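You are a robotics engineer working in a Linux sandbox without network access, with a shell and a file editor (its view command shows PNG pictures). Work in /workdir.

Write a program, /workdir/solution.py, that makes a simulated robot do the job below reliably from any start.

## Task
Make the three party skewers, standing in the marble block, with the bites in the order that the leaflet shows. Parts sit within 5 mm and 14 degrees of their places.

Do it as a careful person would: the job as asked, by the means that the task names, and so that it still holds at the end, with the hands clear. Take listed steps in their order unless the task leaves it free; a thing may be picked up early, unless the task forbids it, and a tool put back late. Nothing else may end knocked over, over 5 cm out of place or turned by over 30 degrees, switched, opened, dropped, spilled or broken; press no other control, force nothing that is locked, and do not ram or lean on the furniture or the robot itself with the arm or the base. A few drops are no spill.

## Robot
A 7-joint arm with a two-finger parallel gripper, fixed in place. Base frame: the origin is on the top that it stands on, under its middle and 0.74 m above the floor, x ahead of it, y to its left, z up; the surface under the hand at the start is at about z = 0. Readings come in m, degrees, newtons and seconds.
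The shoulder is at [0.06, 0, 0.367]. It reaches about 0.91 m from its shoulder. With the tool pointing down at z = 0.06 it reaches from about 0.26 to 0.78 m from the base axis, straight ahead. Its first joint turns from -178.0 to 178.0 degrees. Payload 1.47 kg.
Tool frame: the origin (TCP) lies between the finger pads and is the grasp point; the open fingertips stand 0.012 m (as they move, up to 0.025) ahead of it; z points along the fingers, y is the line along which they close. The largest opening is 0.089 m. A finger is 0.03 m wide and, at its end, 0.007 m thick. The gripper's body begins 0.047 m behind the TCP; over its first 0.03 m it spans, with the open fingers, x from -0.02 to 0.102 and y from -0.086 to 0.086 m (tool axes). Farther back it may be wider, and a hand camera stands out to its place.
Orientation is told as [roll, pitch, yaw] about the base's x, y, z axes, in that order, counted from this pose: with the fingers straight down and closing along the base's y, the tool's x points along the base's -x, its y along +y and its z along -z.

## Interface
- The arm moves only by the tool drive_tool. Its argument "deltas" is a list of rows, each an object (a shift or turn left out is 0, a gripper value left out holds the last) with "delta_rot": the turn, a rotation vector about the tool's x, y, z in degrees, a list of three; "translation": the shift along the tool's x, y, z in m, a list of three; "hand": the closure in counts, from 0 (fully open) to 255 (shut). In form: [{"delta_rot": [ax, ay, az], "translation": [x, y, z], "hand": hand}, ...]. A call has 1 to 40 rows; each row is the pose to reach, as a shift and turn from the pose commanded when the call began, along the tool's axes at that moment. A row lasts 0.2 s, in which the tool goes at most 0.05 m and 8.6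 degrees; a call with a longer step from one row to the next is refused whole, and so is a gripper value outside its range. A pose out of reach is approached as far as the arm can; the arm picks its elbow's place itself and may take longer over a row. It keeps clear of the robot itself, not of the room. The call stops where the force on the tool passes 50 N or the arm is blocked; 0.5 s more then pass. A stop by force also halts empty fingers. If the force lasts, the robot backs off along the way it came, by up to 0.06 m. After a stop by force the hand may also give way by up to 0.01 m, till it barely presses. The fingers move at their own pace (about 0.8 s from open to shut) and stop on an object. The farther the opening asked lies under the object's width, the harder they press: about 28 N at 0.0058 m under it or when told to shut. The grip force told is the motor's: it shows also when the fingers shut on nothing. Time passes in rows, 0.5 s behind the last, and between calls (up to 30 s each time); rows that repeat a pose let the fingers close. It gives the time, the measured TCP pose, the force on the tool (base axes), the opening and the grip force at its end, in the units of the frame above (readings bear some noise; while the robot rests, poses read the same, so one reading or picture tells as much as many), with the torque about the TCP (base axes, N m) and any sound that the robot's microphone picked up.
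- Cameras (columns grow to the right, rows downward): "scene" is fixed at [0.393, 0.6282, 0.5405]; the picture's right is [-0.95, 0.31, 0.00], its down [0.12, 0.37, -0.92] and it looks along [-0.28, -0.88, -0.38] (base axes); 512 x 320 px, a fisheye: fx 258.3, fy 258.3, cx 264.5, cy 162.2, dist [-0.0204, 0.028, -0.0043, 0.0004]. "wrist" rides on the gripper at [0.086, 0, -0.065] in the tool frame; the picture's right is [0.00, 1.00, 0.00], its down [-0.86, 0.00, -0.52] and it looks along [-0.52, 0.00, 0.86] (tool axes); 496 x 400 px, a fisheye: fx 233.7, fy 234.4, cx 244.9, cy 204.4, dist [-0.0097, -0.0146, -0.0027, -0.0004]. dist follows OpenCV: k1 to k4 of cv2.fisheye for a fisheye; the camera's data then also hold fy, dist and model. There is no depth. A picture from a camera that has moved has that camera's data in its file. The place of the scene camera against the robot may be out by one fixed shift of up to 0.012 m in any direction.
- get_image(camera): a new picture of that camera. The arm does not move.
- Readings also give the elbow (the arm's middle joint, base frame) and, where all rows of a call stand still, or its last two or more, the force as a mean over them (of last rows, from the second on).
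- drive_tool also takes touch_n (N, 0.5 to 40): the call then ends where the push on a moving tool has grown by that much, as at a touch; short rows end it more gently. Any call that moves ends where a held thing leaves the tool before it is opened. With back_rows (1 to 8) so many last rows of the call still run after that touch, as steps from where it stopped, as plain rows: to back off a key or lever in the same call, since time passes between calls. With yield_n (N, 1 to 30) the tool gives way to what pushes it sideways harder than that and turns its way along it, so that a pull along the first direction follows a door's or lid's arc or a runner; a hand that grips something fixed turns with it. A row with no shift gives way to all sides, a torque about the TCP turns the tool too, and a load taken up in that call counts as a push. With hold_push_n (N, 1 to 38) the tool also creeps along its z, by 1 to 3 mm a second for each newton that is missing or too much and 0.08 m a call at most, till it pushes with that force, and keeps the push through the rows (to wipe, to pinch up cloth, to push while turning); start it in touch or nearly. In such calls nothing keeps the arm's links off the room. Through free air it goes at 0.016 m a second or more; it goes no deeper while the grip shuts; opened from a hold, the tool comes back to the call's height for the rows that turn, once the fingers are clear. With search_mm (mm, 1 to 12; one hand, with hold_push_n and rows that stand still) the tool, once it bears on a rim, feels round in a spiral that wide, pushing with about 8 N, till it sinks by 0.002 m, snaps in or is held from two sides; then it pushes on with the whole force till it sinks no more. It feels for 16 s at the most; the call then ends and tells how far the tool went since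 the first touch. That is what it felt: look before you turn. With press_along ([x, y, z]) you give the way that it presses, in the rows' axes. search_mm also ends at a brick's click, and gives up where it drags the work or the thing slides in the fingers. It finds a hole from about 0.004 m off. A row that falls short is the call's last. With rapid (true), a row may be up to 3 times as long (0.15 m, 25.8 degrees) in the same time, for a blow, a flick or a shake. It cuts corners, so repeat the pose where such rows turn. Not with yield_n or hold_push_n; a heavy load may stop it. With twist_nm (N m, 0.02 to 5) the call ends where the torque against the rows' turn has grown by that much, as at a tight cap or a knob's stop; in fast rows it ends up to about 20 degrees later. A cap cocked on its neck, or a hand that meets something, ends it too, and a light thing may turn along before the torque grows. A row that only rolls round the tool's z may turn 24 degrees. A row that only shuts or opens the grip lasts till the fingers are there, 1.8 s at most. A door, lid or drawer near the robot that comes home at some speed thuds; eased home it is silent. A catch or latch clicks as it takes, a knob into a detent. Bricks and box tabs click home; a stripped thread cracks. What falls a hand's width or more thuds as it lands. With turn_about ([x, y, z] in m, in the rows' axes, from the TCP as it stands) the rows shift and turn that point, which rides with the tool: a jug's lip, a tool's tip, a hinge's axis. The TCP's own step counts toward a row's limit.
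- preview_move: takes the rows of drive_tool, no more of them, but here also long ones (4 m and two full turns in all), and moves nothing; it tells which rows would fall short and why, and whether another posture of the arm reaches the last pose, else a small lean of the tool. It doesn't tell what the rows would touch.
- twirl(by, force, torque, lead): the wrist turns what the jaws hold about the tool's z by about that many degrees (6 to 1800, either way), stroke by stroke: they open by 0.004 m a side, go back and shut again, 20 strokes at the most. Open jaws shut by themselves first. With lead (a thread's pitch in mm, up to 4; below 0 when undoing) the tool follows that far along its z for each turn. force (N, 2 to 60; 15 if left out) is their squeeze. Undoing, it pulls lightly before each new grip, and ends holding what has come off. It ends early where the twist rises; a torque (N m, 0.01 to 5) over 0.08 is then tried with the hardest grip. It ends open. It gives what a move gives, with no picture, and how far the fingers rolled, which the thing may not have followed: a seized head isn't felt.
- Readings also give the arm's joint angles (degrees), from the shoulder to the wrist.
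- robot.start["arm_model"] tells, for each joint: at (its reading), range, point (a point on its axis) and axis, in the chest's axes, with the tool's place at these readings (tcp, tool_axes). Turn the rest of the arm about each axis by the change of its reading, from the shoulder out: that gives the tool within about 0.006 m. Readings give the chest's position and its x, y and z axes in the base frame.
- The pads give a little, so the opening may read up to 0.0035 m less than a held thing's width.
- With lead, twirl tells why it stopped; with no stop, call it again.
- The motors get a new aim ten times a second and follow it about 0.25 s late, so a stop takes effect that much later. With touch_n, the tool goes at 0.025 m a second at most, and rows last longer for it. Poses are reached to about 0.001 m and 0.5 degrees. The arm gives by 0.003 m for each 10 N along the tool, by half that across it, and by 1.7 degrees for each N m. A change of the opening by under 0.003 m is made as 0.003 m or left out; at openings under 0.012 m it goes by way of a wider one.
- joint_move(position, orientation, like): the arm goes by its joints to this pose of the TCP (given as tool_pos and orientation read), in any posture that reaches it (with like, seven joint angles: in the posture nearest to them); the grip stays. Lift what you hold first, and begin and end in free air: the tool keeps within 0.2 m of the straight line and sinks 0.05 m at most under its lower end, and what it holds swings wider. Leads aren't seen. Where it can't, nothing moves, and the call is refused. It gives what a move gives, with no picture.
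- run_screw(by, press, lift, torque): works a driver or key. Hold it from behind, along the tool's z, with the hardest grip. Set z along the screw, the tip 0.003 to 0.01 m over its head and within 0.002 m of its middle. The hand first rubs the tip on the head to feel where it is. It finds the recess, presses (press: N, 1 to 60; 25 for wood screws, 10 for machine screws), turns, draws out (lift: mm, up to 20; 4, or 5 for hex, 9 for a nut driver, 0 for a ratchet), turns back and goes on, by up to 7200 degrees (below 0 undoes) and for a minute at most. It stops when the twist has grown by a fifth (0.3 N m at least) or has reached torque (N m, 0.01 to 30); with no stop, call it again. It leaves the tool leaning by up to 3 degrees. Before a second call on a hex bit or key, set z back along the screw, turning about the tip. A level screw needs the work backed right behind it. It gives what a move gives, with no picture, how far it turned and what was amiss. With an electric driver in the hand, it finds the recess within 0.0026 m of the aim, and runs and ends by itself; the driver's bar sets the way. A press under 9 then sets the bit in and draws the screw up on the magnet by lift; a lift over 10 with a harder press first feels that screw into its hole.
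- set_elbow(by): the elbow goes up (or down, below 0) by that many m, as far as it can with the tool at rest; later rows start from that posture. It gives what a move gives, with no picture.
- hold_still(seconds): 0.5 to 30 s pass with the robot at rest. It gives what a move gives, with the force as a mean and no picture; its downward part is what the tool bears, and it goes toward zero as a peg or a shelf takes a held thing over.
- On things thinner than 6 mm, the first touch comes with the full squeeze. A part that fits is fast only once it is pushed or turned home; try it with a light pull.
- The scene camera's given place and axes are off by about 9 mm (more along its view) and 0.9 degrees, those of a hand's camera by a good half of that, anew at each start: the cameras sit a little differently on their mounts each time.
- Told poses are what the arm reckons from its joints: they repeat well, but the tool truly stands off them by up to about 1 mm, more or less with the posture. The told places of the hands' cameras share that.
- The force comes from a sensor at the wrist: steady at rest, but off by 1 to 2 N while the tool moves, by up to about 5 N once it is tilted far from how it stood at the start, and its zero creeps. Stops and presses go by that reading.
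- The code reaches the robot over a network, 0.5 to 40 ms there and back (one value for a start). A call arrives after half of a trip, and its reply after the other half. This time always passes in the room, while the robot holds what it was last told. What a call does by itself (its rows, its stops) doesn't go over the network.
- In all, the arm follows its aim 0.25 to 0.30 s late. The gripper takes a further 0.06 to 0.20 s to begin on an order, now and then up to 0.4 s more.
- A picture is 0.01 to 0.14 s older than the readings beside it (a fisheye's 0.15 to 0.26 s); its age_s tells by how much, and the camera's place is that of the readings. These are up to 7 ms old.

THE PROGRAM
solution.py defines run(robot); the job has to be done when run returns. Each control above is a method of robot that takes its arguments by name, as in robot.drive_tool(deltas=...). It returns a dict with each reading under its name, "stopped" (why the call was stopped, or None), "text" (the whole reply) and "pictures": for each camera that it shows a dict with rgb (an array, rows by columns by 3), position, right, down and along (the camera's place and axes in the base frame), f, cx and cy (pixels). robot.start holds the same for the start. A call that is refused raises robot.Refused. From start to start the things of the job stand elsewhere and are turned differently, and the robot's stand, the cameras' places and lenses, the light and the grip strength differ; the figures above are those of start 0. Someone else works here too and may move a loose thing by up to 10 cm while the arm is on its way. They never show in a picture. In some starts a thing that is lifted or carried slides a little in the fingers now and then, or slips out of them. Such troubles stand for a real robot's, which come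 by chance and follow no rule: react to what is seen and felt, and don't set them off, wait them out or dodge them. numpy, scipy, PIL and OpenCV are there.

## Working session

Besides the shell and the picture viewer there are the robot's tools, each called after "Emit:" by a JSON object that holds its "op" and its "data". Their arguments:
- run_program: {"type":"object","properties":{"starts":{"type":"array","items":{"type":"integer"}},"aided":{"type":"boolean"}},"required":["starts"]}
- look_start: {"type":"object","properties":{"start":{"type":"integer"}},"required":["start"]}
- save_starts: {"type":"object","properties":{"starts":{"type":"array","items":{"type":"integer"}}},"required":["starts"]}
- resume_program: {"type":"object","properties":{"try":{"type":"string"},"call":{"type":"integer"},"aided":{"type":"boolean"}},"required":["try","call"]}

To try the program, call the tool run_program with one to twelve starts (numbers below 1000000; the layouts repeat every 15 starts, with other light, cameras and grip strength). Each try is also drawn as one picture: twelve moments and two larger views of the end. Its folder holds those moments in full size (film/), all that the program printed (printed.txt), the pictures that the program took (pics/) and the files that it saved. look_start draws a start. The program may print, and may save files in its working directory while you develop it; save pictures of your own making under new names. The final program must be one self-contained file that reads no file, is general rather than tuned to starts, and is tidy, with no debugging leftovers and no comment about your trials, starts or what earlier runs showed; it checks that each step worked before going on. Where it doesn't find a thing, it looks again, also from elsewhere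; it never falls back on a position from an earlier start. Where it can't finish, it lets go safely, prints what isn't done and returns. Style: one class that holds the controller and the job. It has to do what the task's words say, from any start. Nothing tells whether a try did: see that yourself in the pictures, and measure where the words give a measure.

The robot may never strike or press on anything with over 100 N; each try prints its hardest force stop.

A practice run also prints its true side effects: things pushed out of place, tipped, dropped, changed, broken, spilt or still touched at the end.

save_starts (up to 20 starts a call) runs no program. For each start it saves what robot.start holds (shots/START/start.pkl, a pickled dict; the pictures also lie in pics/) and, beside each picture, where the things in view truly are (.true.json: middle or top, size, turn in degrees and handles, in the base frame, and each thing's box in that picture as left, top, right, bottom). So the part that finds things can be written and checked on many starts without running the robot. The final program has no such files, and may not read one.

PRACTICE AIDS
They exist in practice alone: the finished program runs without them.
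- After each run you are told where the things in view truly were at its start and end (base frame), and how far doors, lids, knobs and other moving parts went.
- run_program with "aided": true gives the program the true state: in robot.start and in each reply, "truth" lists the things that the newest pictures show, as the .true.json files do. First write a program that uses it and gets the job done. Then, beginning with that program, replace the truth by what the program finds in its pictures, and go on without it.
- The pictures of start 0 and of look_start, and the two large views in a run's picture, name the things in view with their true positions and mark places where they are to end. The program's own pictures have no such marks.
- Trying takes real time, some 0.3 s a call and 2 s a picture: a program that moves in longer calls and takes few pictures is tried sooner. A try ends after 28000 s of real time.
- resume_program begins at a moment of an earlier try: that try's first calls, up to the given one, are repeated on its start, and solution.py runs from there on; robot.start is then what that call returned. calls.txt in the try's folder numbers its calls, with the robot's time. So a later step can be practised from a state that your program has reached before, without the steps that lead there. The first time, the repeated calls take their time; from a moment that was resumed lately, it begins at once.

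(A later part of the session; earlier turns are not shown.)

View /workdir/v/m.png

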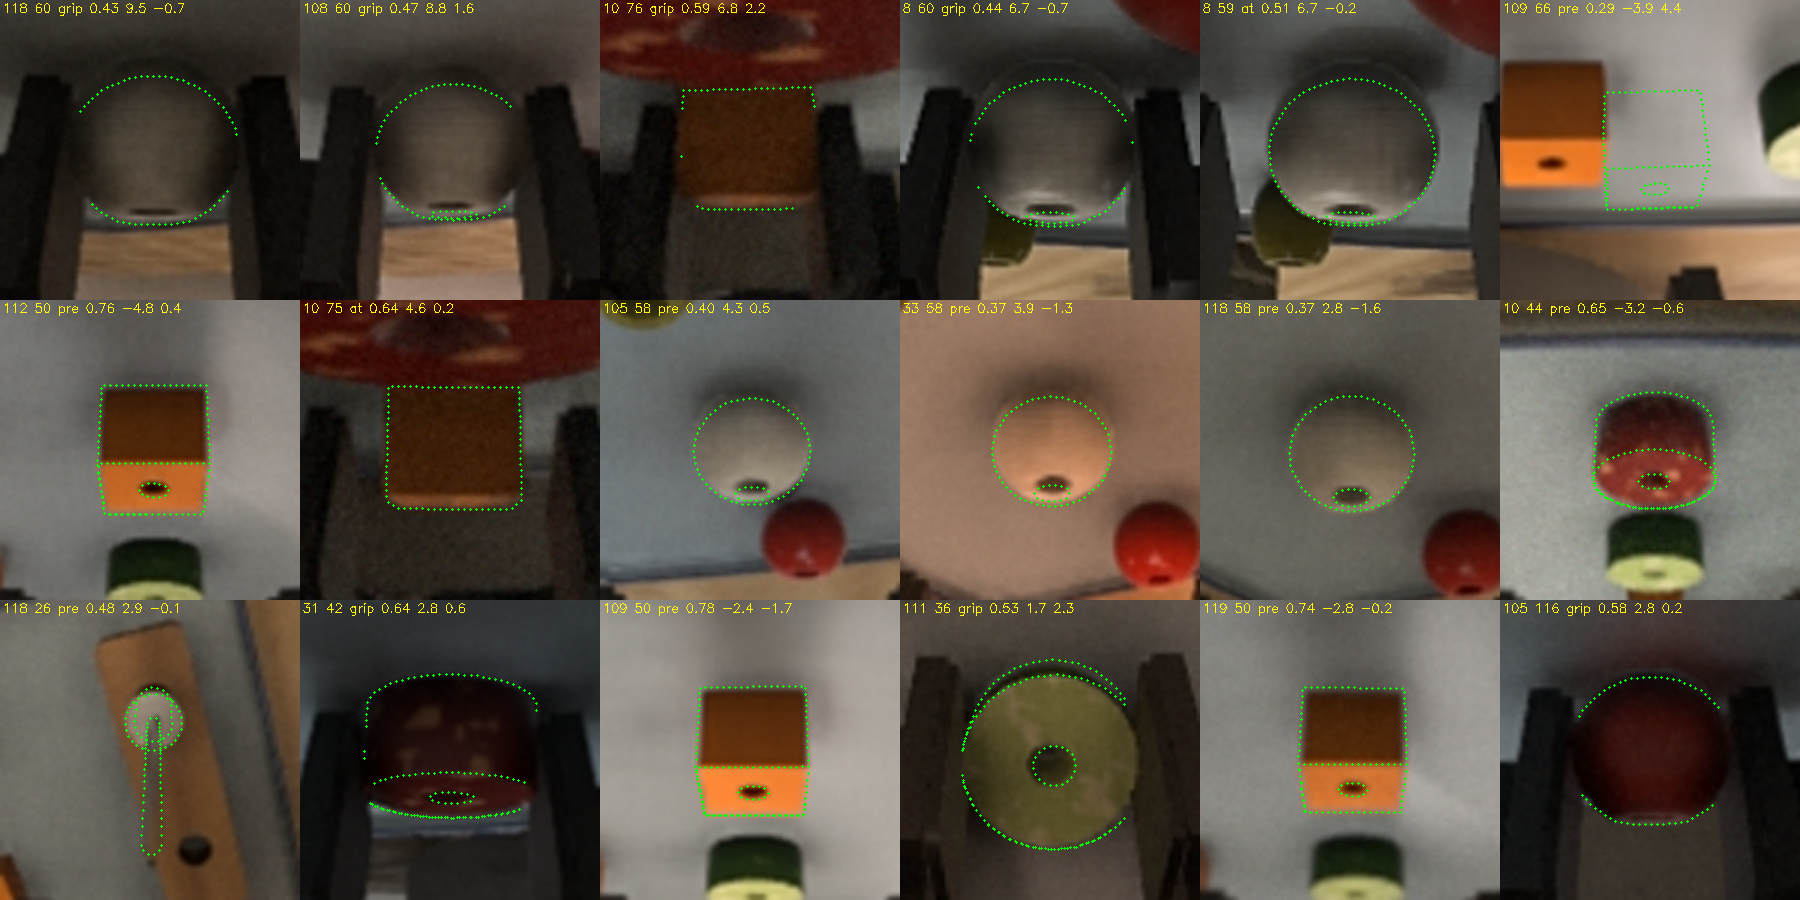

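```bash
cd /workdir; ls; ls dev; wc -l dev/*.py; cat dev/p0.py
```

```text
data
dev
pics
runs
shots
solution.py
start0
v
a1.py
a2.py
base.py
cal0.npy
cal1.py
cam.py
col1.py
ds.py
e1.py
e2.py
e3.py
e4.py
kin.py
m1.py
m2.py
mont.py
p0.py
p1.py
p2.py
pack.py
t_bite.py
t_block.py
t_cal.py
t_near.py
t_near2.py
t_plan.py
tr.py
vv.py
   170 dev/a1.py
    48 dev/a2.py
    35 dev/base.py
    41 dev/cal1.py
    32 dev/cam.py
    40 dev/col1.py
    10 dev/ds.py
    26 dev/e1.py
    22 dev/e2.py
    32 dev/e3.py
    28 dev/e4.py
    36 dev/kin.py
   261 dev/m1.py
   337 dev/m2.py
    18 dev/mont.py
    79 dev/p0.py
   197 dev/p1.py
   260 dev/p2.py
     6 dev/pack.py
    25 dev/t_bite.py
     9 dev/t_block.py
    16 dev/t_cal.py
    13 dev/t_near.py
    10 dev/t_near2.py
    31 dev/t_plan.py
    14 dev/tr.py
    38 dev/vv.py
  1834 total
from types import SimpleNamespace as Record

import cv2
import numpy as np
from scipy.ndimage import map_coordinates
from scipy.optimize import least_squares
from scipy.sparse.csgraph import dijkstra
from scipy.spatial.transform import Rotation

AHEAD, LEFT, UP = np.eye(3)
FLAT = np.array([1.0, 1.0, 0.0])
TOOL_DOWN = np.diag([-1.0, 1.0, -1.0])
FULL_OPENING = 0.0887
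FINGERTIP = 0.025
FINGER_HALF_WIDTH = 0.015
PALM = -0.047
CAMERA_IN_TOOL = np.array([0.086, 0.0, -0.065])

TRAY_FLOOR = 0.004
BLOCK_HALF = np.array([0.105, 0.0375, 0.016])
BLOCK_TOP = 0.032
HOLE_PITCH, HOLE_RADIUS, HOLE_FLOOR = 0.0702, 0.0064, 0.008
PICK_LENGTH, GUARD_TOP = 0.14, 0.04
PICK_TIP = HOLE_FLOOR + PICK_LENGTH
SIZES = {"cheddar": (0.023, 0.020), "salami": (0.030, 0.016), "cucumber": (0.033, 0.016),
         "tomato": (0.028, 0.023), "mozzarella": (0.028, 0.022), "olive": (0.021, 0.021),
         "pick": (0.004, PICK_LENGTH)}
ROUND = ("tomato", "mozzarella", "olive")
BORES = {"cheddar": 0.0065, "salami": 0.0075, "cucumber": 0.0075, "tomato": 0.008, "mozzarella": 0.008, "olive": 0.008}
LEAFLET_HALF = np.array([0.21, 0.15])
LEAFLET_SLOPE = 60.5
BITE_TILTS = {30: 0, 38: 1, 20: 3, -30: 4, -20: 5, 10: 6, -38: 6, 0: 7, -10: 7, 50: 7, 60: 8, 70: 10}
PICK_TILTS = {0: 0, 10: 0.5, 20: 1.5, -10: 1.5, 30: 2.5, -20: 3, -35: 6, 60: 8, 70: 10}


def turn(axis, degrees):
    cross = np.cross(np.eye(3), axis)
    angle = np.radians(degrees)[..., None, None]
    return np.eye(3) + np.sin(angle) * cross + (1 - np.cos(angle)) * (cross @ cross)


def compass(heading):
    return turn(UP, heading) @ AHEAD


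def heading_of(vector):
    return np.degrees(np.arctan2(vector[..., 1], vector[..., 0]))


def wrap(degrees, period=360.0):
    return (degrees + period / 2) % period - period / 2


def length(vector):
    return np.linalg.norm(vector, axis=-1)


def attitude(heading, tilt):
    """Tool axes with the camera's side facing `heading` and raised by `tilt`."""
    return turn(UP, np.add(heading, 180.0)) @ TOOL_DOWN @ turn(LEFT, tilt)


def box(centre, half, axes=np.eye(3)):
    return np.asarray(centre, float), np.asarray(half, float), axes


def hand_spheres(opening):
    """Spheres (x, y, z, radius) that cover the hand and wrist, in tool axes."""
    side = [(x, opening / 2 + 0.004, z, 0.0045) for x in (-0.011, 0, 0.011) for z in (0.021, 0.011)]
    side += [(x, opening / 2 + 0.008, z, 0.008) for x in (-0.008, 0.008) for z in (-0.001, -0.015)]
    side += [(x, opening / 2 + 0.022, z, 0.011) for x in (-0.005, 0.005) for z in (-0.025, -0.04)]
    side += [(x, y, -0.06, 0.013) for x in (-0.01, 0.01) for y in (0.008, 0.024, 0.04)]
    side += [(0, opening / 2 + 0.033, -0.06, 0.01), (0, 0.027, -0.085, 0.029), (0, 0.018, -0.115, 0.035),
             (-0.046, 0.012, -0.092, 0.017), (-0.046, 0.012, -0.114, 0.017)]
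    middle = [(0, 0, -0.085, 0.029), (0.05, 0, -0.118, 0.009), (0.067, 0, -0.104, 0.009), (0.089, 0, -0.081, 0.023)]
    middle += [(0, 0, z, 0.044) for z in (-0.15, -0.19, -0.23, -0.255)]
    return np.array(side + [(x, -y, z, r) for x, y, z, r in side] + middle)
```

```bash
cd /workdir; cat dev/p1.py
```

```text
# Pictures

def project(view, points):
    local = (points - view.eye) @ view.axes
    radius = length(local[..., :2]) + 1e-9
    angle = np.arctan2(radius, local[..., 2])
    bent = angle * np.polyval(view.lens, np.minimum(angle, 1.3) ** 2)
    return local[..., :2] * (bent / radius)[..., None] * view.focus + view.middle


def make_view(picture, mount, hand):
    """A picture with its camera's place, put right by `mount`, and a mask of what the spheres of `hand` leave free."""
    told = Rotation.from_matrix(np.array([picture["right"], picture["down"], picture["along"]]).T)
    view = Record(eye=picture["position"] + told.apply(mount[:3]), axes=(told * Rotation.from_rotvec(mount[3:])).as_matrix(),
                  focus=np.array([picture["f"], picture["fy"]]), middle=np.array([picture["cx"], picture["cy"]]),
                  lens=[*picture["dist"][::-1], 1], rgb=np.float32(picture["rgb"]))
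    height, width = view.rgb.shape[:2]
    view.free = np.zeros((height, width), np.float32)
    cv2.circle(view.free, (width // 2, height // 2), width // 2 - 10, 1, -1)
    view.free[height * 7 // 8:] = 0
    for pixel, sphere in zip(project(view, hand[:, :3]), hand):
        cv2.circle(view.free, np.int32(pixel).tolist(), int(2 + view.focus[0] * sphere[3] / length(sphere[:3] - view.eye)), 0, -1)
    view.edges = [edge_map(view.rgb, blur) for blur in (1.3, 0.5)]
    return view


def edge_map(rgb, blur):
    """Products of the picture's slopes, at twice its size, from which the contrast across any line follows."""
    grey = rgb.mean(2)
    vivid = cv2.resize(2 * rgb - grey[..., None], None, fx=2, fy=2, interpolation=cv2.INTER_CUBIC)
    vivid = cv2.GaussianBlur(vivid, (0, 0), 2 * blur)
    right, down = (cv2.Scharr(vivid, -1, dx, 1 - dx) * (0.5 + blur) / 16 for dx in (1, 0))
    light = cv2.resize(cv2.GaussianBlur(grey, (0, 0), 4), None, fx=2, fy=2) + 30
    return np.dstack([(right ** 2).sum(2), (down ** 2).sum(2), (right * down).sum(2)]) / light[..., None] ** 2


def sample(image, pixels):
    flat = np.float32(pixels).reshape(-1, pixels.shape[-2], 2)
    return cv2.remap(image, flat, None, cv2.INTER_LINEAR).reshape(pixels.shape[:-1] + image.shape[2:])


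def tint(rgb):
    """Redness, yellowness and brightness on scales that the light only shifts."""
    red, green, blue = np.moveaxis(np.log(rgb + 4), -1, 0)
    return np.stack([red - green, green - blue, green], -1)


def patch(centre, axes, half, step):
    """A grid of points on the plane of the first two axes."""
    across, along = (np.arange(-round(h / step), round(h / step) + 1) * step for h in half)
    return centre + across[None, :, None] * axes[:, 0] + along[:, None, None] * axes[:, 1]


def circle(radius, height=0.0, count=24):
    return compass(np.arange(count) * 360 / count) * radius + UP * height


def shape(kind):
    """The convex parts of a thing as points, and its sharp rims with the way each faces, in its own axes."""
    corners = np.array([[1, 1, 0], [-1, 1, 0], [-1, -1, 0], [1, -1, 0]])
    if kind == "block":
        top = corners * BLOCK_HALF + UP * BLOCK_TOP
        holes = [(circle(HOLE_RADIUS, BLOCK_TOP) + AHEAD * HOLE_PITCH * slot, UP) for slot in (-1, 0, 1)]
        return [np.vstack([top, top * FLAT])], [(top, UP)] + holes
    if kind == "pick":
        guard = GUARD_TOP - PICK_LENGTH / 2
        parts = [(0.002, guard, 0.06), (0.009, guard - 0.002, guard), (0.006, -0.056, guard)]
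        return [np.vstack([circle(radius, low), circle(radius, high)]) for radius, low, high in parts], []
    radius, half = np.array(SIZES[kind]) / 2
    if kind in ROUND:
        levels = np.sin(np.linspace(-1.1, 1.1, 9))
        rings = [circle(radius * np.sqrt(1 - level ** 2), half * level / levels[-1]) for level in levels]
    else:
        rings = [(corners * radius if kind == "cheddar" else circle(radius)) + UP * z for z in (-half, half)]
    bore = BORES[kind] / 2
    rims = [(circle(bore, half), UP), (circle(bore, -half), -UP)] + ([] if kind in ROUND else [(rings[0], -UP), (rings[1], UP)])
    return [np.vstack(rings)], rims


def outline(view, thing):
    """Points along the edges that a thing shows, and the pixel and the way across the edge at each."""
    parts, rims = shape(thing.kind)
    loops = []
    for part in parts:
        points = thing.centre + part @ thing.frame.T
        local = (points - view.eye) @ view.axes
        loops.append(points[cv2.convexHull(np.float32(local[:, :2] / np.maximum(local[:, 2:], 0.01)), returnPoints=False)[:, 0]])
    for rim, facing in rims:
        points = thing.centre + rim @ thing.frame.T
        sight = view.eye - points.mean(0)
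        if sight @ thing.frame @ facing > 0.15 * length(sight):
            loops.append(points)
    points, ahead = [], []
    for loop in loops:
        loop = np.vstack([loop, loop[:1]])
        run = np.r_[0, np.cumsum(length(np.diff(project(view, loop), axis=0)))]
        stations = np.linspace(0, run[-1], int(np.clip(run[-1] / 2, 12, 90)), endpoint=False)
        for found, shift in ((points, 0), (ahead, 0.2)):
            found.append(np.stack([np.interp(stations + shift, run, column) for column in loop.T], 1))
    points = np.vstack(points)
    pixels = project(view, points)
    across = (project(view, np.vstack(ahead)) - pixels) @ [[0, 1], [-1, 0]]
    shown = sample(view.free, pixels) > 0.5
    return points[shown], pixels[shown], (across / (length(across)[:, None] + 1e-9))[shown]


def clarity(edges, pixels, across):
    """From 0 to 1, how clear an edge runs through each pixel at right angles to `across`."""
    xx, yy, xy = np.moveaxis(sample(edges, 2 * pixels + 0.5), -1, 0)
    cos, sin = np.moveaxis(np.float32(across), -1, 0)
    power = np.abs(xx * cos ** 2 + yy * sin ** 2 + 2 * xy * cos * sin)
    contrast = np.maximum(np.sqrt(power) - 1.5 * np.sqrt(np.abs(xx + yy - power)) - 0.01, 0)
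    return contrast / (contrast + 0.06)


def fit(views, thing, leeway, pull=0.01):
    """The thing, shifted and turned within the rows of `leeway` to where its edges match the pictures best."""
    random, leeway = np.random.default_rng(0), np.array(leeway)
    found = Record(**{**vars(thing), "support": 0.0})
    leaders = np.zeros((1, len(leeway)))
    for spread, count, sharp, kept in ((1, 2500, 0, 10), (0.2, 800, 0, 3), (0.1, 500, 1, 1), (0.03, 300, 1, 1)):
        tries = np.resize(leaders, (count, len(leeway))) + spread * random.uniform(-1, 1, (count, len(leeway)))
        marks = []
        for view in views:
            points, pixels, across = outline(view, found)
            if len(points) > 10:
                nudges = leeway[:, None, :3] + np.cross(leeway[:, None, 3:], points - found.centre)
                effect = 100 * (project(view, points + 0.01 * nudges) - pixels)
                marks.append(clarity(view.edges[sharp], pixels + np.tensordot(tries - leaders[0], effect, 1), across))
        if not marks:
            break
        support = np.hstack(marks).mean(1)
        ranks = np.argsort(pull * (tries ** 2).sum(1) - support)
        leaders, found.support = tries[ranks[:kept]], support[ranks[0]]
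        found.centre = thing.centre + leaders[0] @ leeway[:, :3]
        found.frame = Rotation.from_rotvec(leaders[0] @ leeway[:, 3:]).as_matrix() @ thing.frame
    return found


def on_table(reach, swing=0.0, rise=0.0):
    """Leeway for a thing that may have been shifted over the table and turned on it."""
    rows = np.diag([reach, reach, rise, 0, 0, np.radians(swing)])
    return rows[rows.any(1)]


def find_block(view, around, reach):
    """The marble block: an oblong that is paler in colour than the table along both its sides."""
    step, guesses = 0.003, []
    grid = patch(around * FLAT + UP * BLOCK_TOP, np.eye(3), (reach + 0.11,) * 2, step)
    pixels = project(view, grid)
    free, colour = sample(view.free, pixels), tint(sample(view.rgb, pixels))
    warmth = colour[..., :2].sum(2)
    veins = np.minimum(np.abs(colour[..., 2] - cv2.blur(colour[..., 2], (5, 5))), 0.1)
    offsets = patch(np.zeros(3), np.eye(3), (0.13, 0.13), step)
    for heading in range(0, 180, 5):
        along, across, _ = np.moveaxis(offsets @ turn(UP, heading), -1, 0)
        means = []
        for image, region in ((warmth, (np.abs(along) < 0.1) & (np.abs(across) < 0.034)),
                              (warmth, (np.abs(along) < 0.09) & (np.abs(across - 0.06) < 0.018)),
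                              (warmth, (np.abs(along) < 0.09) & (np.abs(across + 0.06) < 0.018)),
                              (veins, (np.abs(along) < 0.1) & (np.abs(across) < 0.034))):
            seen = cv2.filter2D(free, -1, np.float32(region / region.sum()), borderType=cv2.BORDER_CONSTANT)
            total = cv2.filter2D(free * image, -1, np.float32(region / region.sum()), borderType=cv2.BORDER_CONSTANT)
            means.append(np.where(seen > 0.5, total / (seen + 1e-6), np.nan))
        score = np.nan_to_num(np.minimum(means[1], means[2]) - means[0] + 2 * means[3], nan=-1)
        guesses.append((score.max(), heading, grid.reshape(-1, 3)[score.argmax()] * FLAT))
    score, heading, centre = max(guesses, key=lambda guess: guess[0])
    block = Record(kind="block", centre=centre, frame=turn(UP, heading))
    block = fit([view], fit([view], block, on_table(0.03, 5)), on_table(0.008, 3, 0.012))
    block.score = score
    return block


def solve_mount(pictures, sightings, marks):
    """The camera's true place on the hand, from where the block's `marks` were seen; it may have been moved between."""
    places, stands = [], []
    for block in sightings:
        if not places or length(block.centre[:2] - places[-1][:2]) > 0.025:
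            places.append(np.r_[block.centre[:2], heading_of(block.frame[:, 0])])
        stands.append(len(places) - 1)
    seen = [project(view, block.centre + marks @ block.frame.T) for view, block in zip(pictures, sightings)]

    def misses(guess):
        found = [guess[:6] / [0.02, 0.02, 0.02, 0.04, 0.04, 0.04]]
        for view, stand, pixels in zip(pictures, stands, seen):
            x, y, heading = guess[6 + 3 * stand:9 + 3 * stand]
            found.append((project(mounted(view, guess[:6]), [x, y, 0] + marks @ turn(UP, heading).T) - pixels).ravel())
        return np.concatenate(found)

    best = least_squares(misses, np.r_[np.zeros(6), np.ravel(places)], loss="cauchy", x_scale="jac")
    return best.x[:6], np.median(np.abs(best.fun[6:])), best.x[-3:]


def mounted(view, mount):
    return Record(**{**vars(view), "eye": view.eye + view.axes @ mount[:3], "axes": view.axes @ Rotation.from_rotvec(mount[3:]).as_matrix()})
```

```bash
cd /workdir; cat dev/p2.py
```

```text
class Setback(Exception):
    """A step did not work out; the job looks again and takes it up anew."""


class SkewerMaker:
    def __init__(self, robot):
        self.robot = robot
        model, chest = robot.start["arm_model"], np.array(robot.start["chest position"])
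        self.joint_axes = np.array(model["axis"]) / length(model["axis"])[:, None]
        self.joint_points = np.array(model["point"]) + chest
        self.joint_zero, self.joint_range = np.array(model["at"]), np.array(model["range"])
        self.zero_tcp = np.array(model["tcp"]) + chest
        self.zero_axes = Rotation.from_matrix(np.array(model["tool_axes"]).T).as_matrix()
        self.shoulder = self.joint_points[0]
        self.random = np.random.default_rng(0)
        self.read(robot.start)
        self.aim, self.aim_axes = self.tcp, self.axes
        self.block = self.leaflet = self.held = None
        self.loose = []
        self.skewers = [None, None, None]

    # Kinematics and planning

    def forward(self, joints):
        axes, shift = np.tile(np.eye(3), (len(joints), 1, 1)), np.zeros((len(joints), 3))
        points, pivots = [], []
        for j in range(7):
            points.append(axes @ self.joint_points[j] + shift)
            pivots.append(axes @ self.joint_axes[j])
            axes = axes @ turn(self.joint_axes[j], joints[:, j] - self.joint_zero[j])
            shift = points[-1] - axes @ self.joint_points[j]
        return axes @ self.zero_tcp + shift, axes @ self.zero_axes, np.stack(points, 1), np.stack(pivots, 1)

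    def inverse(self, tcp, axes, joints=None):
        """Joint angles for many poses at once, elbow up, and whether each pose is reached."""
        steps = 10
        if joints is None:
            bearing = heading_of(tcp - 0.25 * axes[:, :, 2] - self.shoulder)
            joints, steps = np.tile([0.0, 20, 0, 120, 0, 50, 0], (len(tcp), 1)), 24
            joints[:, 0] = bearing
            joints[:, 6] = wrap(bearing - heading_of(axes[:, :, 1]) - 90)
        for left in range(steps, 0, -1):
            now, now_axes, points, pivots = self.forward(joints)
            error = np.c_[tcp - now, 0.1 * np.cross(now_axes, axes, axis=1).sum(2)]
            effect = np.concatenate([np.cross(pivots, now[:, None] - points), 0.2 * pivots], 2)
            solve = effect @ np.linalg.inv(effect.swapaxes(1, 2) @ effect + 2e-5 * np.eye(6))
            change = -0.3 * (left > 10) * np.radians(joints) * (np.arange(7) == 2)
            change += np.einsum("nij,nj->ni", solve, error - np.einsum("nij,ni->nj", effect, change))
            change /= np.maximum(1, np.abs(change).max(1) / 0.3)[:, None]
            joints = np.clip(joints + np.degrees(change), *self.joint_range.T)
        return joints, length(error) < 3e-4

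    def hole(self, slot):
        return self.block.centre + compass(self.block.heading) * HOLE_PITCH * (slot - 1)

    def stack_top(self, slot):
        return HOLE_FLOOR + GUARD_TOP + sum(SIZES[kind][1] for kind in self.skewers[slot])

    def obstacles(self, skip=None):
        """Boxes round the robot's stand, the room and all things but `skip`, a thing or a slot."""
        found = [box([0, 0.0345, 0.085], [0.138, 0.173, 0.017]), box([0, 0.02, 0.035], [0.12, 0.14, 0.04]),
                 box([-0.105, 0.167, 0.5], [0.035, 0.035, 0.5]), box(self.shoulder * [1, 1, 0.7], [0.058, 0.058, 0.18])]
        if self.leaflet:
            foot, flat = self.leaflet.foot, turn(UP, self.leaflet.heading)
            slope = flat @ turn(AHEAD, LEAFLET_SLOPE)
            found += [box(foot + slope @ [0, 0.15, -0.02], [0.22, 0.165, 0.03], slope),
                      box(foot + flat @ [0, 0.15, 0.1], [0.22, 0.06, 0.1], flat),
                      box(foot + flat @ [0, 1.19, 0], [3, 1, 2], flat),
                      box(foot + flat @ [1.66, 0, 0], [1, 3, 2], flat),
                      box(foot + flat @ [0, 0.85, 1.2], [3, 1, 0.5], flat)]
        if self.block:
            flat = turn(UP, self.block.heading)
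            found.append(box(self.block.centre + UP * BLOCK_HALF[2], BLOCK_HALF, flat))
            for slot, stack in enumerate(self.skewers):
                if stack is not None and skip is not slot:
                    for half_width, top in ((0.004, PICK_TIP), (0.015, self.stack_top(slot))):
                        found.append(box(self.hole(slot) + UP * top / 2, [half_width, half_width, top / 2], flat))
        for thing in self.loose:
            if thing is not skip and thing is not self.held:
                width, height = SIZES[thing.kind]
                found.append(box(thing.centre, np.maximum([width / 2, width / 2, height / 2], 0.004), thing.frame))
        return found

    def clearance(self, joints, spheres, obstacles, fingers_low=False):
        """Least distance of the hand and forearm from the table and the obstacles, for many postures."""
        tcp, axes, points, _ = self.forward(joints)
        forearm = [points[:, 3] + (points[:, 4] - points[:, 3]) * part for part in (0, 0.35, 0.7, 1)]
        centres = np.concatenate([tcp[:, None] + spheres[:, :3] @ axes.swapaxes(1, 2), np.stack(forearm, 1)], 1)
        radii = np.r_[spheres[:, 3], 0.05, 0.055, 0.055, 0.05]
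        gaps = np.where(fingers_low & (radii < 0.012), 1.0, centres[..., 2] - radii - 0.011)
        for centre, half, frame in obstacles:
            beyond = np.abs((centres - centre) @ frame) - half
            gaps = np.minimum(gaps, length(np.maximum(beyond, 0)) + np.minimum(beyond.max(2), 0) - radii)
        return gaps.min(1)

    def rate(self, tcp, axes, rise, opening, skip=None):
        """Cost (infinite if unfit) and upper posture of straight strokes that end at the given poses."""
        upper, reached = self.inverse(tcp + rise, axes)
        cost, joints = np.where(reached, 0.0, np.inf), upper.copy()
        for part in (1, 0.8, 0.6, 0.4, 0.2, 0) if np.any(rise) else (0,):
            alive = np.isfinite(cost)
            if not alive.any():
                break
            joints[alive], reached = self.inverse((tcp + rise * part)[alive], axes[alive], joints[alive])
            posture = joints[alive]
            margin = np.minimum(posture - self.joint_range[:, 0], self.joint_range[:, 1] - posture).min(1)
            gap = self.clearance(posture, hand_spheres(opening), self.obstacles(skip), fingers_low=True)
            strain = (np.maximum(25 - margin, 0) / 10) ** 2 + (np.maximum(0.025 - gap, 0) / 0.01) ** 2
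            strain += (posture[:, 4] / 80) ** 2 + (posture[:, 2] / 20) ** 2 + (np.maximum(55 - posture[:, 3], 0) / 20) ** 2
            fit = reached & (margin > 6) & (posture[:, 3] > 25) & (gap > 0.003)
            cost[alive] = np.maximum(cost[alive], np.where(fit, strain, np.inf))
        return cost, upper

    def grip_point(self, thing, axes):
        """Where the thing's middle is to sit in the hand, in tool axes: as deep as the table lets the fingers go."""
        rise = axes[2]
        if thing.kind == "pick" and thing.frame[2, 2] > 0.7:
            return np.array([0, 0, 0.014]) - axes.T @ thing.frame[:, 2] * 0.042
        across = -0.007 * np.clip(rise[0] / 0.5, -1, 1)
        room = thing.centre[2] - thing.floor - 0.0018 - (FINGER_HALF_WIDTH - abs(across)) * abs(rise[0])
        return np.array([across, 0, FINGERTIP + room / rise[2]])

    def lowest(self, kind, slot, grip, tilt):
        """Height to which a held thing's middle can be led down before it is seated or the tip nears the palm."""
        if kind == "pick":
            return HOLE_FLOOR + PICK_LENGTH / 2
        seated = self.stack_top(slot) + SIZES[kind][1] / 2
        if abs(grip[0] + (grip[2] - PALM) * np.tan(np.radians(tilt))) > 0.03:
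            return seated
        return max(seated, PICK_TIP - (grip[2] - PALM - 0.006) / np.cos(np.radians(tilt)))

    def plan_place(self, kind, slot, grip, tilt):
        """Best heading and posture for bringing a held thing down at a slot."""
        swings = np.arange(0, 360, 90 if kind == "cheddar" else 15)
        axes = attitude(self.block.heading + swings, tilt)
        low = self.lowest(kind, slot, grip, tilt)
        rise = UP * (0.045 if kind == "pick" else PICK_TIP + 0.035 - low)
        cost, joints = self.rate(self.hole(slot) + UP * low - axes @ grip, axes, rise, SIZES[kind][0] + 0.012, slot)
        cost += np.abs(wrap(swings - 90, 180)) / 20
        best = cost.argmin()
        return Record(cost=cost[best], axes=axes[best], joints=joints[best], low=low, swing=swings[best])

    def plan_grasp(self, thing, slot):
        """Ways to take a thing from which it can go straight to its slot, the best first."""
        kind, plans = thing.kind, []
        opening = 0.024 if kind == "pick" else SIZES[kind][0] + 0.014
        headings = np.arange(0, 360, 90 if kind == "cheddar" else 15)
        frames = [thing.frame] + ([] if kind == "pick" else [thing.frame @ turn(AHEAD, 180)])
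        for tilt, penalty in (PICK_TILTS if kind == "pick" else BITE_TILTS).items():
            axes = np.concatenate([frame @ attitude(headings, tilt) for frame in frames])
            axes = axes[(axes[:, 2, 2] < -0.52) & (np.abs(axes[:, 2, 1]) < 0.14)]
            if len(axes) == 0 or any(plan.cost < penalty + 2 for plan in plans):
                continue
            grips = np.array([self.grip_point(thing, one) for one in axes])
            rise = -0.06 * axes[:, :, 2]
            cost, joints = self.rate(thing.centre - np.einsum("nij,nj->ni", axes, grips), axes, rise, opening, thing)
            if np.isfinite(cost).any():
                place = self.plan_place(kind, slot, grips[cost.argmin()], tilt)
                cost += place.cost + penalty + np.abs(joints - place.joints).max(1) / 150
                plans += [Record(cost=cost[k], axes=axes[k], grip=grips[k], joints=joints[k], tilt=tilt,
                                 opening=opening, rise=rise[k], place=place) for k in np.flatnonzero(np.isfinite(cost))]
        return sorted(plans, key=lambda plan: plan.cost)

    def load_spheres(self):
        spheres = hand_spheres(self.opening)
        if self.held is None:
            return spheres
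        if self.held.kind == "pick":
            load = [(*(self.held.grip + self.held.in_hand[:, 2] * h), 0.009) for h in np.arange(-0.061, 0, 0.015)]
            return np.vstack([spheres, load])
        return np.vstack([spheres, [*self.held.grip, SIZES[self.held.kind][0] / 2]])

    def route(self, goal):
        """Postures that lead to `goal` through free air, or None."""
        spheres, obstacles = self.load_spheres(), self.obstacles()
        ends = np.array([self.joints, goal])
        tcp, axes, _, _ = self.forward(ends)
        end_gaps = self.clearance(ends, spheres, obstacles)
        stops = [ends[0], ends[1]]
        for end in (0, 1):
            comfort = self.shoulder * FLAT + compass(heading_of(tcp[end] - self.shoulder)) * 0.38 + UP * tcp[end, 2]
            places = np.array([(1 - pull) * tcp[end] + pull * comfort + UP * min(lift, 0.35 - tcp[end, 2])
                               for lift, pull in ((0.05, 0), (0.1, 0), (0.16, 0), (0.03, 0.3), (0.1, 0.3), (0.16, 0.5), (0.25, 1))])
            joints, reached = self.inverse(places, np.tile(axes[end], (len(places), 1, 1)), np.tile(ends[end], (len(places), 1)))
            stops += list(joints[reached])
        middle = ends.mean(0) * [1, 0, 0, 0, 0, 0, 1]
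        stops += [middle + [0, lean, 0, bend, 0, 180 + lean - bend, 0] for lean, bend in ((5, 140), (-10, 130), (-5, 115))]
        stops = np.array(stops)
        effort = np.abs(stops[:, None] - stops).max(2) + 20
        checked = set()
        while True:
            way = self.cheapest(effort)
            legs = [leg for leg in zip(way, way[1:]) if leg not in checked] if way else []
            if not legs:
                return way and list(stops[way[1:]])
            for a, b in legs:
                path = np.linspace(stops[a], stops[b], int(np.abs(stops[b] - stops[a]).max() / 1.5) + 2)
                places = self.forward(path)[0]
                wanted = np.min([gap - 0.002 + 0.1 * length(places - end) for gap, end in zip(end_gaps, tcp)], 0)
                gaps = self.clearance(path, spheres, obstacles)
                lack = (np.minimum(wanted, 0.025) - gaps).max()
                unfit = lack > 0.012 or gaps.min() < min(0.006, end_gaps.min() - 0.002)
                effort[a, b] += np.inf if unfit else 2e4 * max(lack, 0)
                checked.add((a, b))

    @staticmethod
    def cheapest(effort):
        """The cheapest chain of stops from stop 0 to stop 1."""
        _, before = dijkstra(effort, indices=0, return_predecessors=True)
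        way = [1]
        while before[way[0]] >= 0:
            way.insert(0, before[way[0]])
        return way if way[0] == 0 else None

    # Motion

    def read(self, reply):
        self.reply = reply
        self.tcp = np.array(reply["tool_pos"])
        self.axes = Rotation.from_euler("xyz", reply["orientation"], degrees=True).as_matrix() @ TOOL_DOWN
        self.joints = np.array(reply["joint angles"])
        self.opening = reply["grip_width"]

    def drive(self, tcp, axes=None, step=0.02, **stops):
        """Move along a straight line and tell whether the end was reached."""
        axes = self.aim_axes if axes is None else axes
        shift = self.aim_axes.T @ (tcp - self.aim)
        spin = Rotation.from_matrix(self.aim_axes.T @ axes).as_rotvec(degrees=True)
        count = int(np.ceil(max(length(shift) / step, length(spin) / 6, 1)))
        rows = [{"translation": (shift * k / count).tolist(), "delta_rot": (spin * k / count).tolist()}
                for k in range(1, count + 1)]
        self.read(self.robot.drive_tool(deltas=rows + rows[-1:], **stops))
        arrived = not self.reply["stopped"] and length(self.tcp - tcp) < 0.004
        part = 1 if arrived else np.clip((self.tcp - self.aim) @ (tcp - self.aim) / (shift @ shift + 1e-12), 0, 1)
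        self.aim = self.aim + part * (tcp - self.aim)
        self.aim_axes = self.aim_axes @ Rotation.from_rotvec(part * spin, degrees=True).as_matrix()
        if length(self.aim - self.tcp) > 0.004:
            self.aim, self.aim_axes = self.tcp, self.axes
        return arrived

    def set_opening(self, width):
        counts = int(np.clip(round(255 * (1 - width / FULL_OPENING)), 0, 255))
        self.read(self.robot.drive_tool(deltas=[{"hand": counts}]))

    def travel(self, goal):
        """Go to a posture by the joints, round all that is known to stand in the way."""
        stops = self.route(goal)
        if not stops:
            raise Setback("no free way")
        for joints in stops:
            tcp, axes, _, _ = self.forward(joints[None])
            orientation = Rotation.from_matrix(axes[0] @ TOOL_DOWN).as_euler("xyz", degrees=True)
            try:
                self.read(self.robot.joint_move(position=tcp[0].tolist(), orientation=orientation.tolist(), like=joints.tolist()))
            except self.robot.Refused as refusal:
                raise Setback(f"a move was refused: {refusal}")
            if self.reply["stopped"]:
                self.aim, self.aim_axes = self.tcp, self.axes
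                raise Setback(self.reply["stopped"])
            self.aim, self.aim_axes = tcp[0], axes[0]
```

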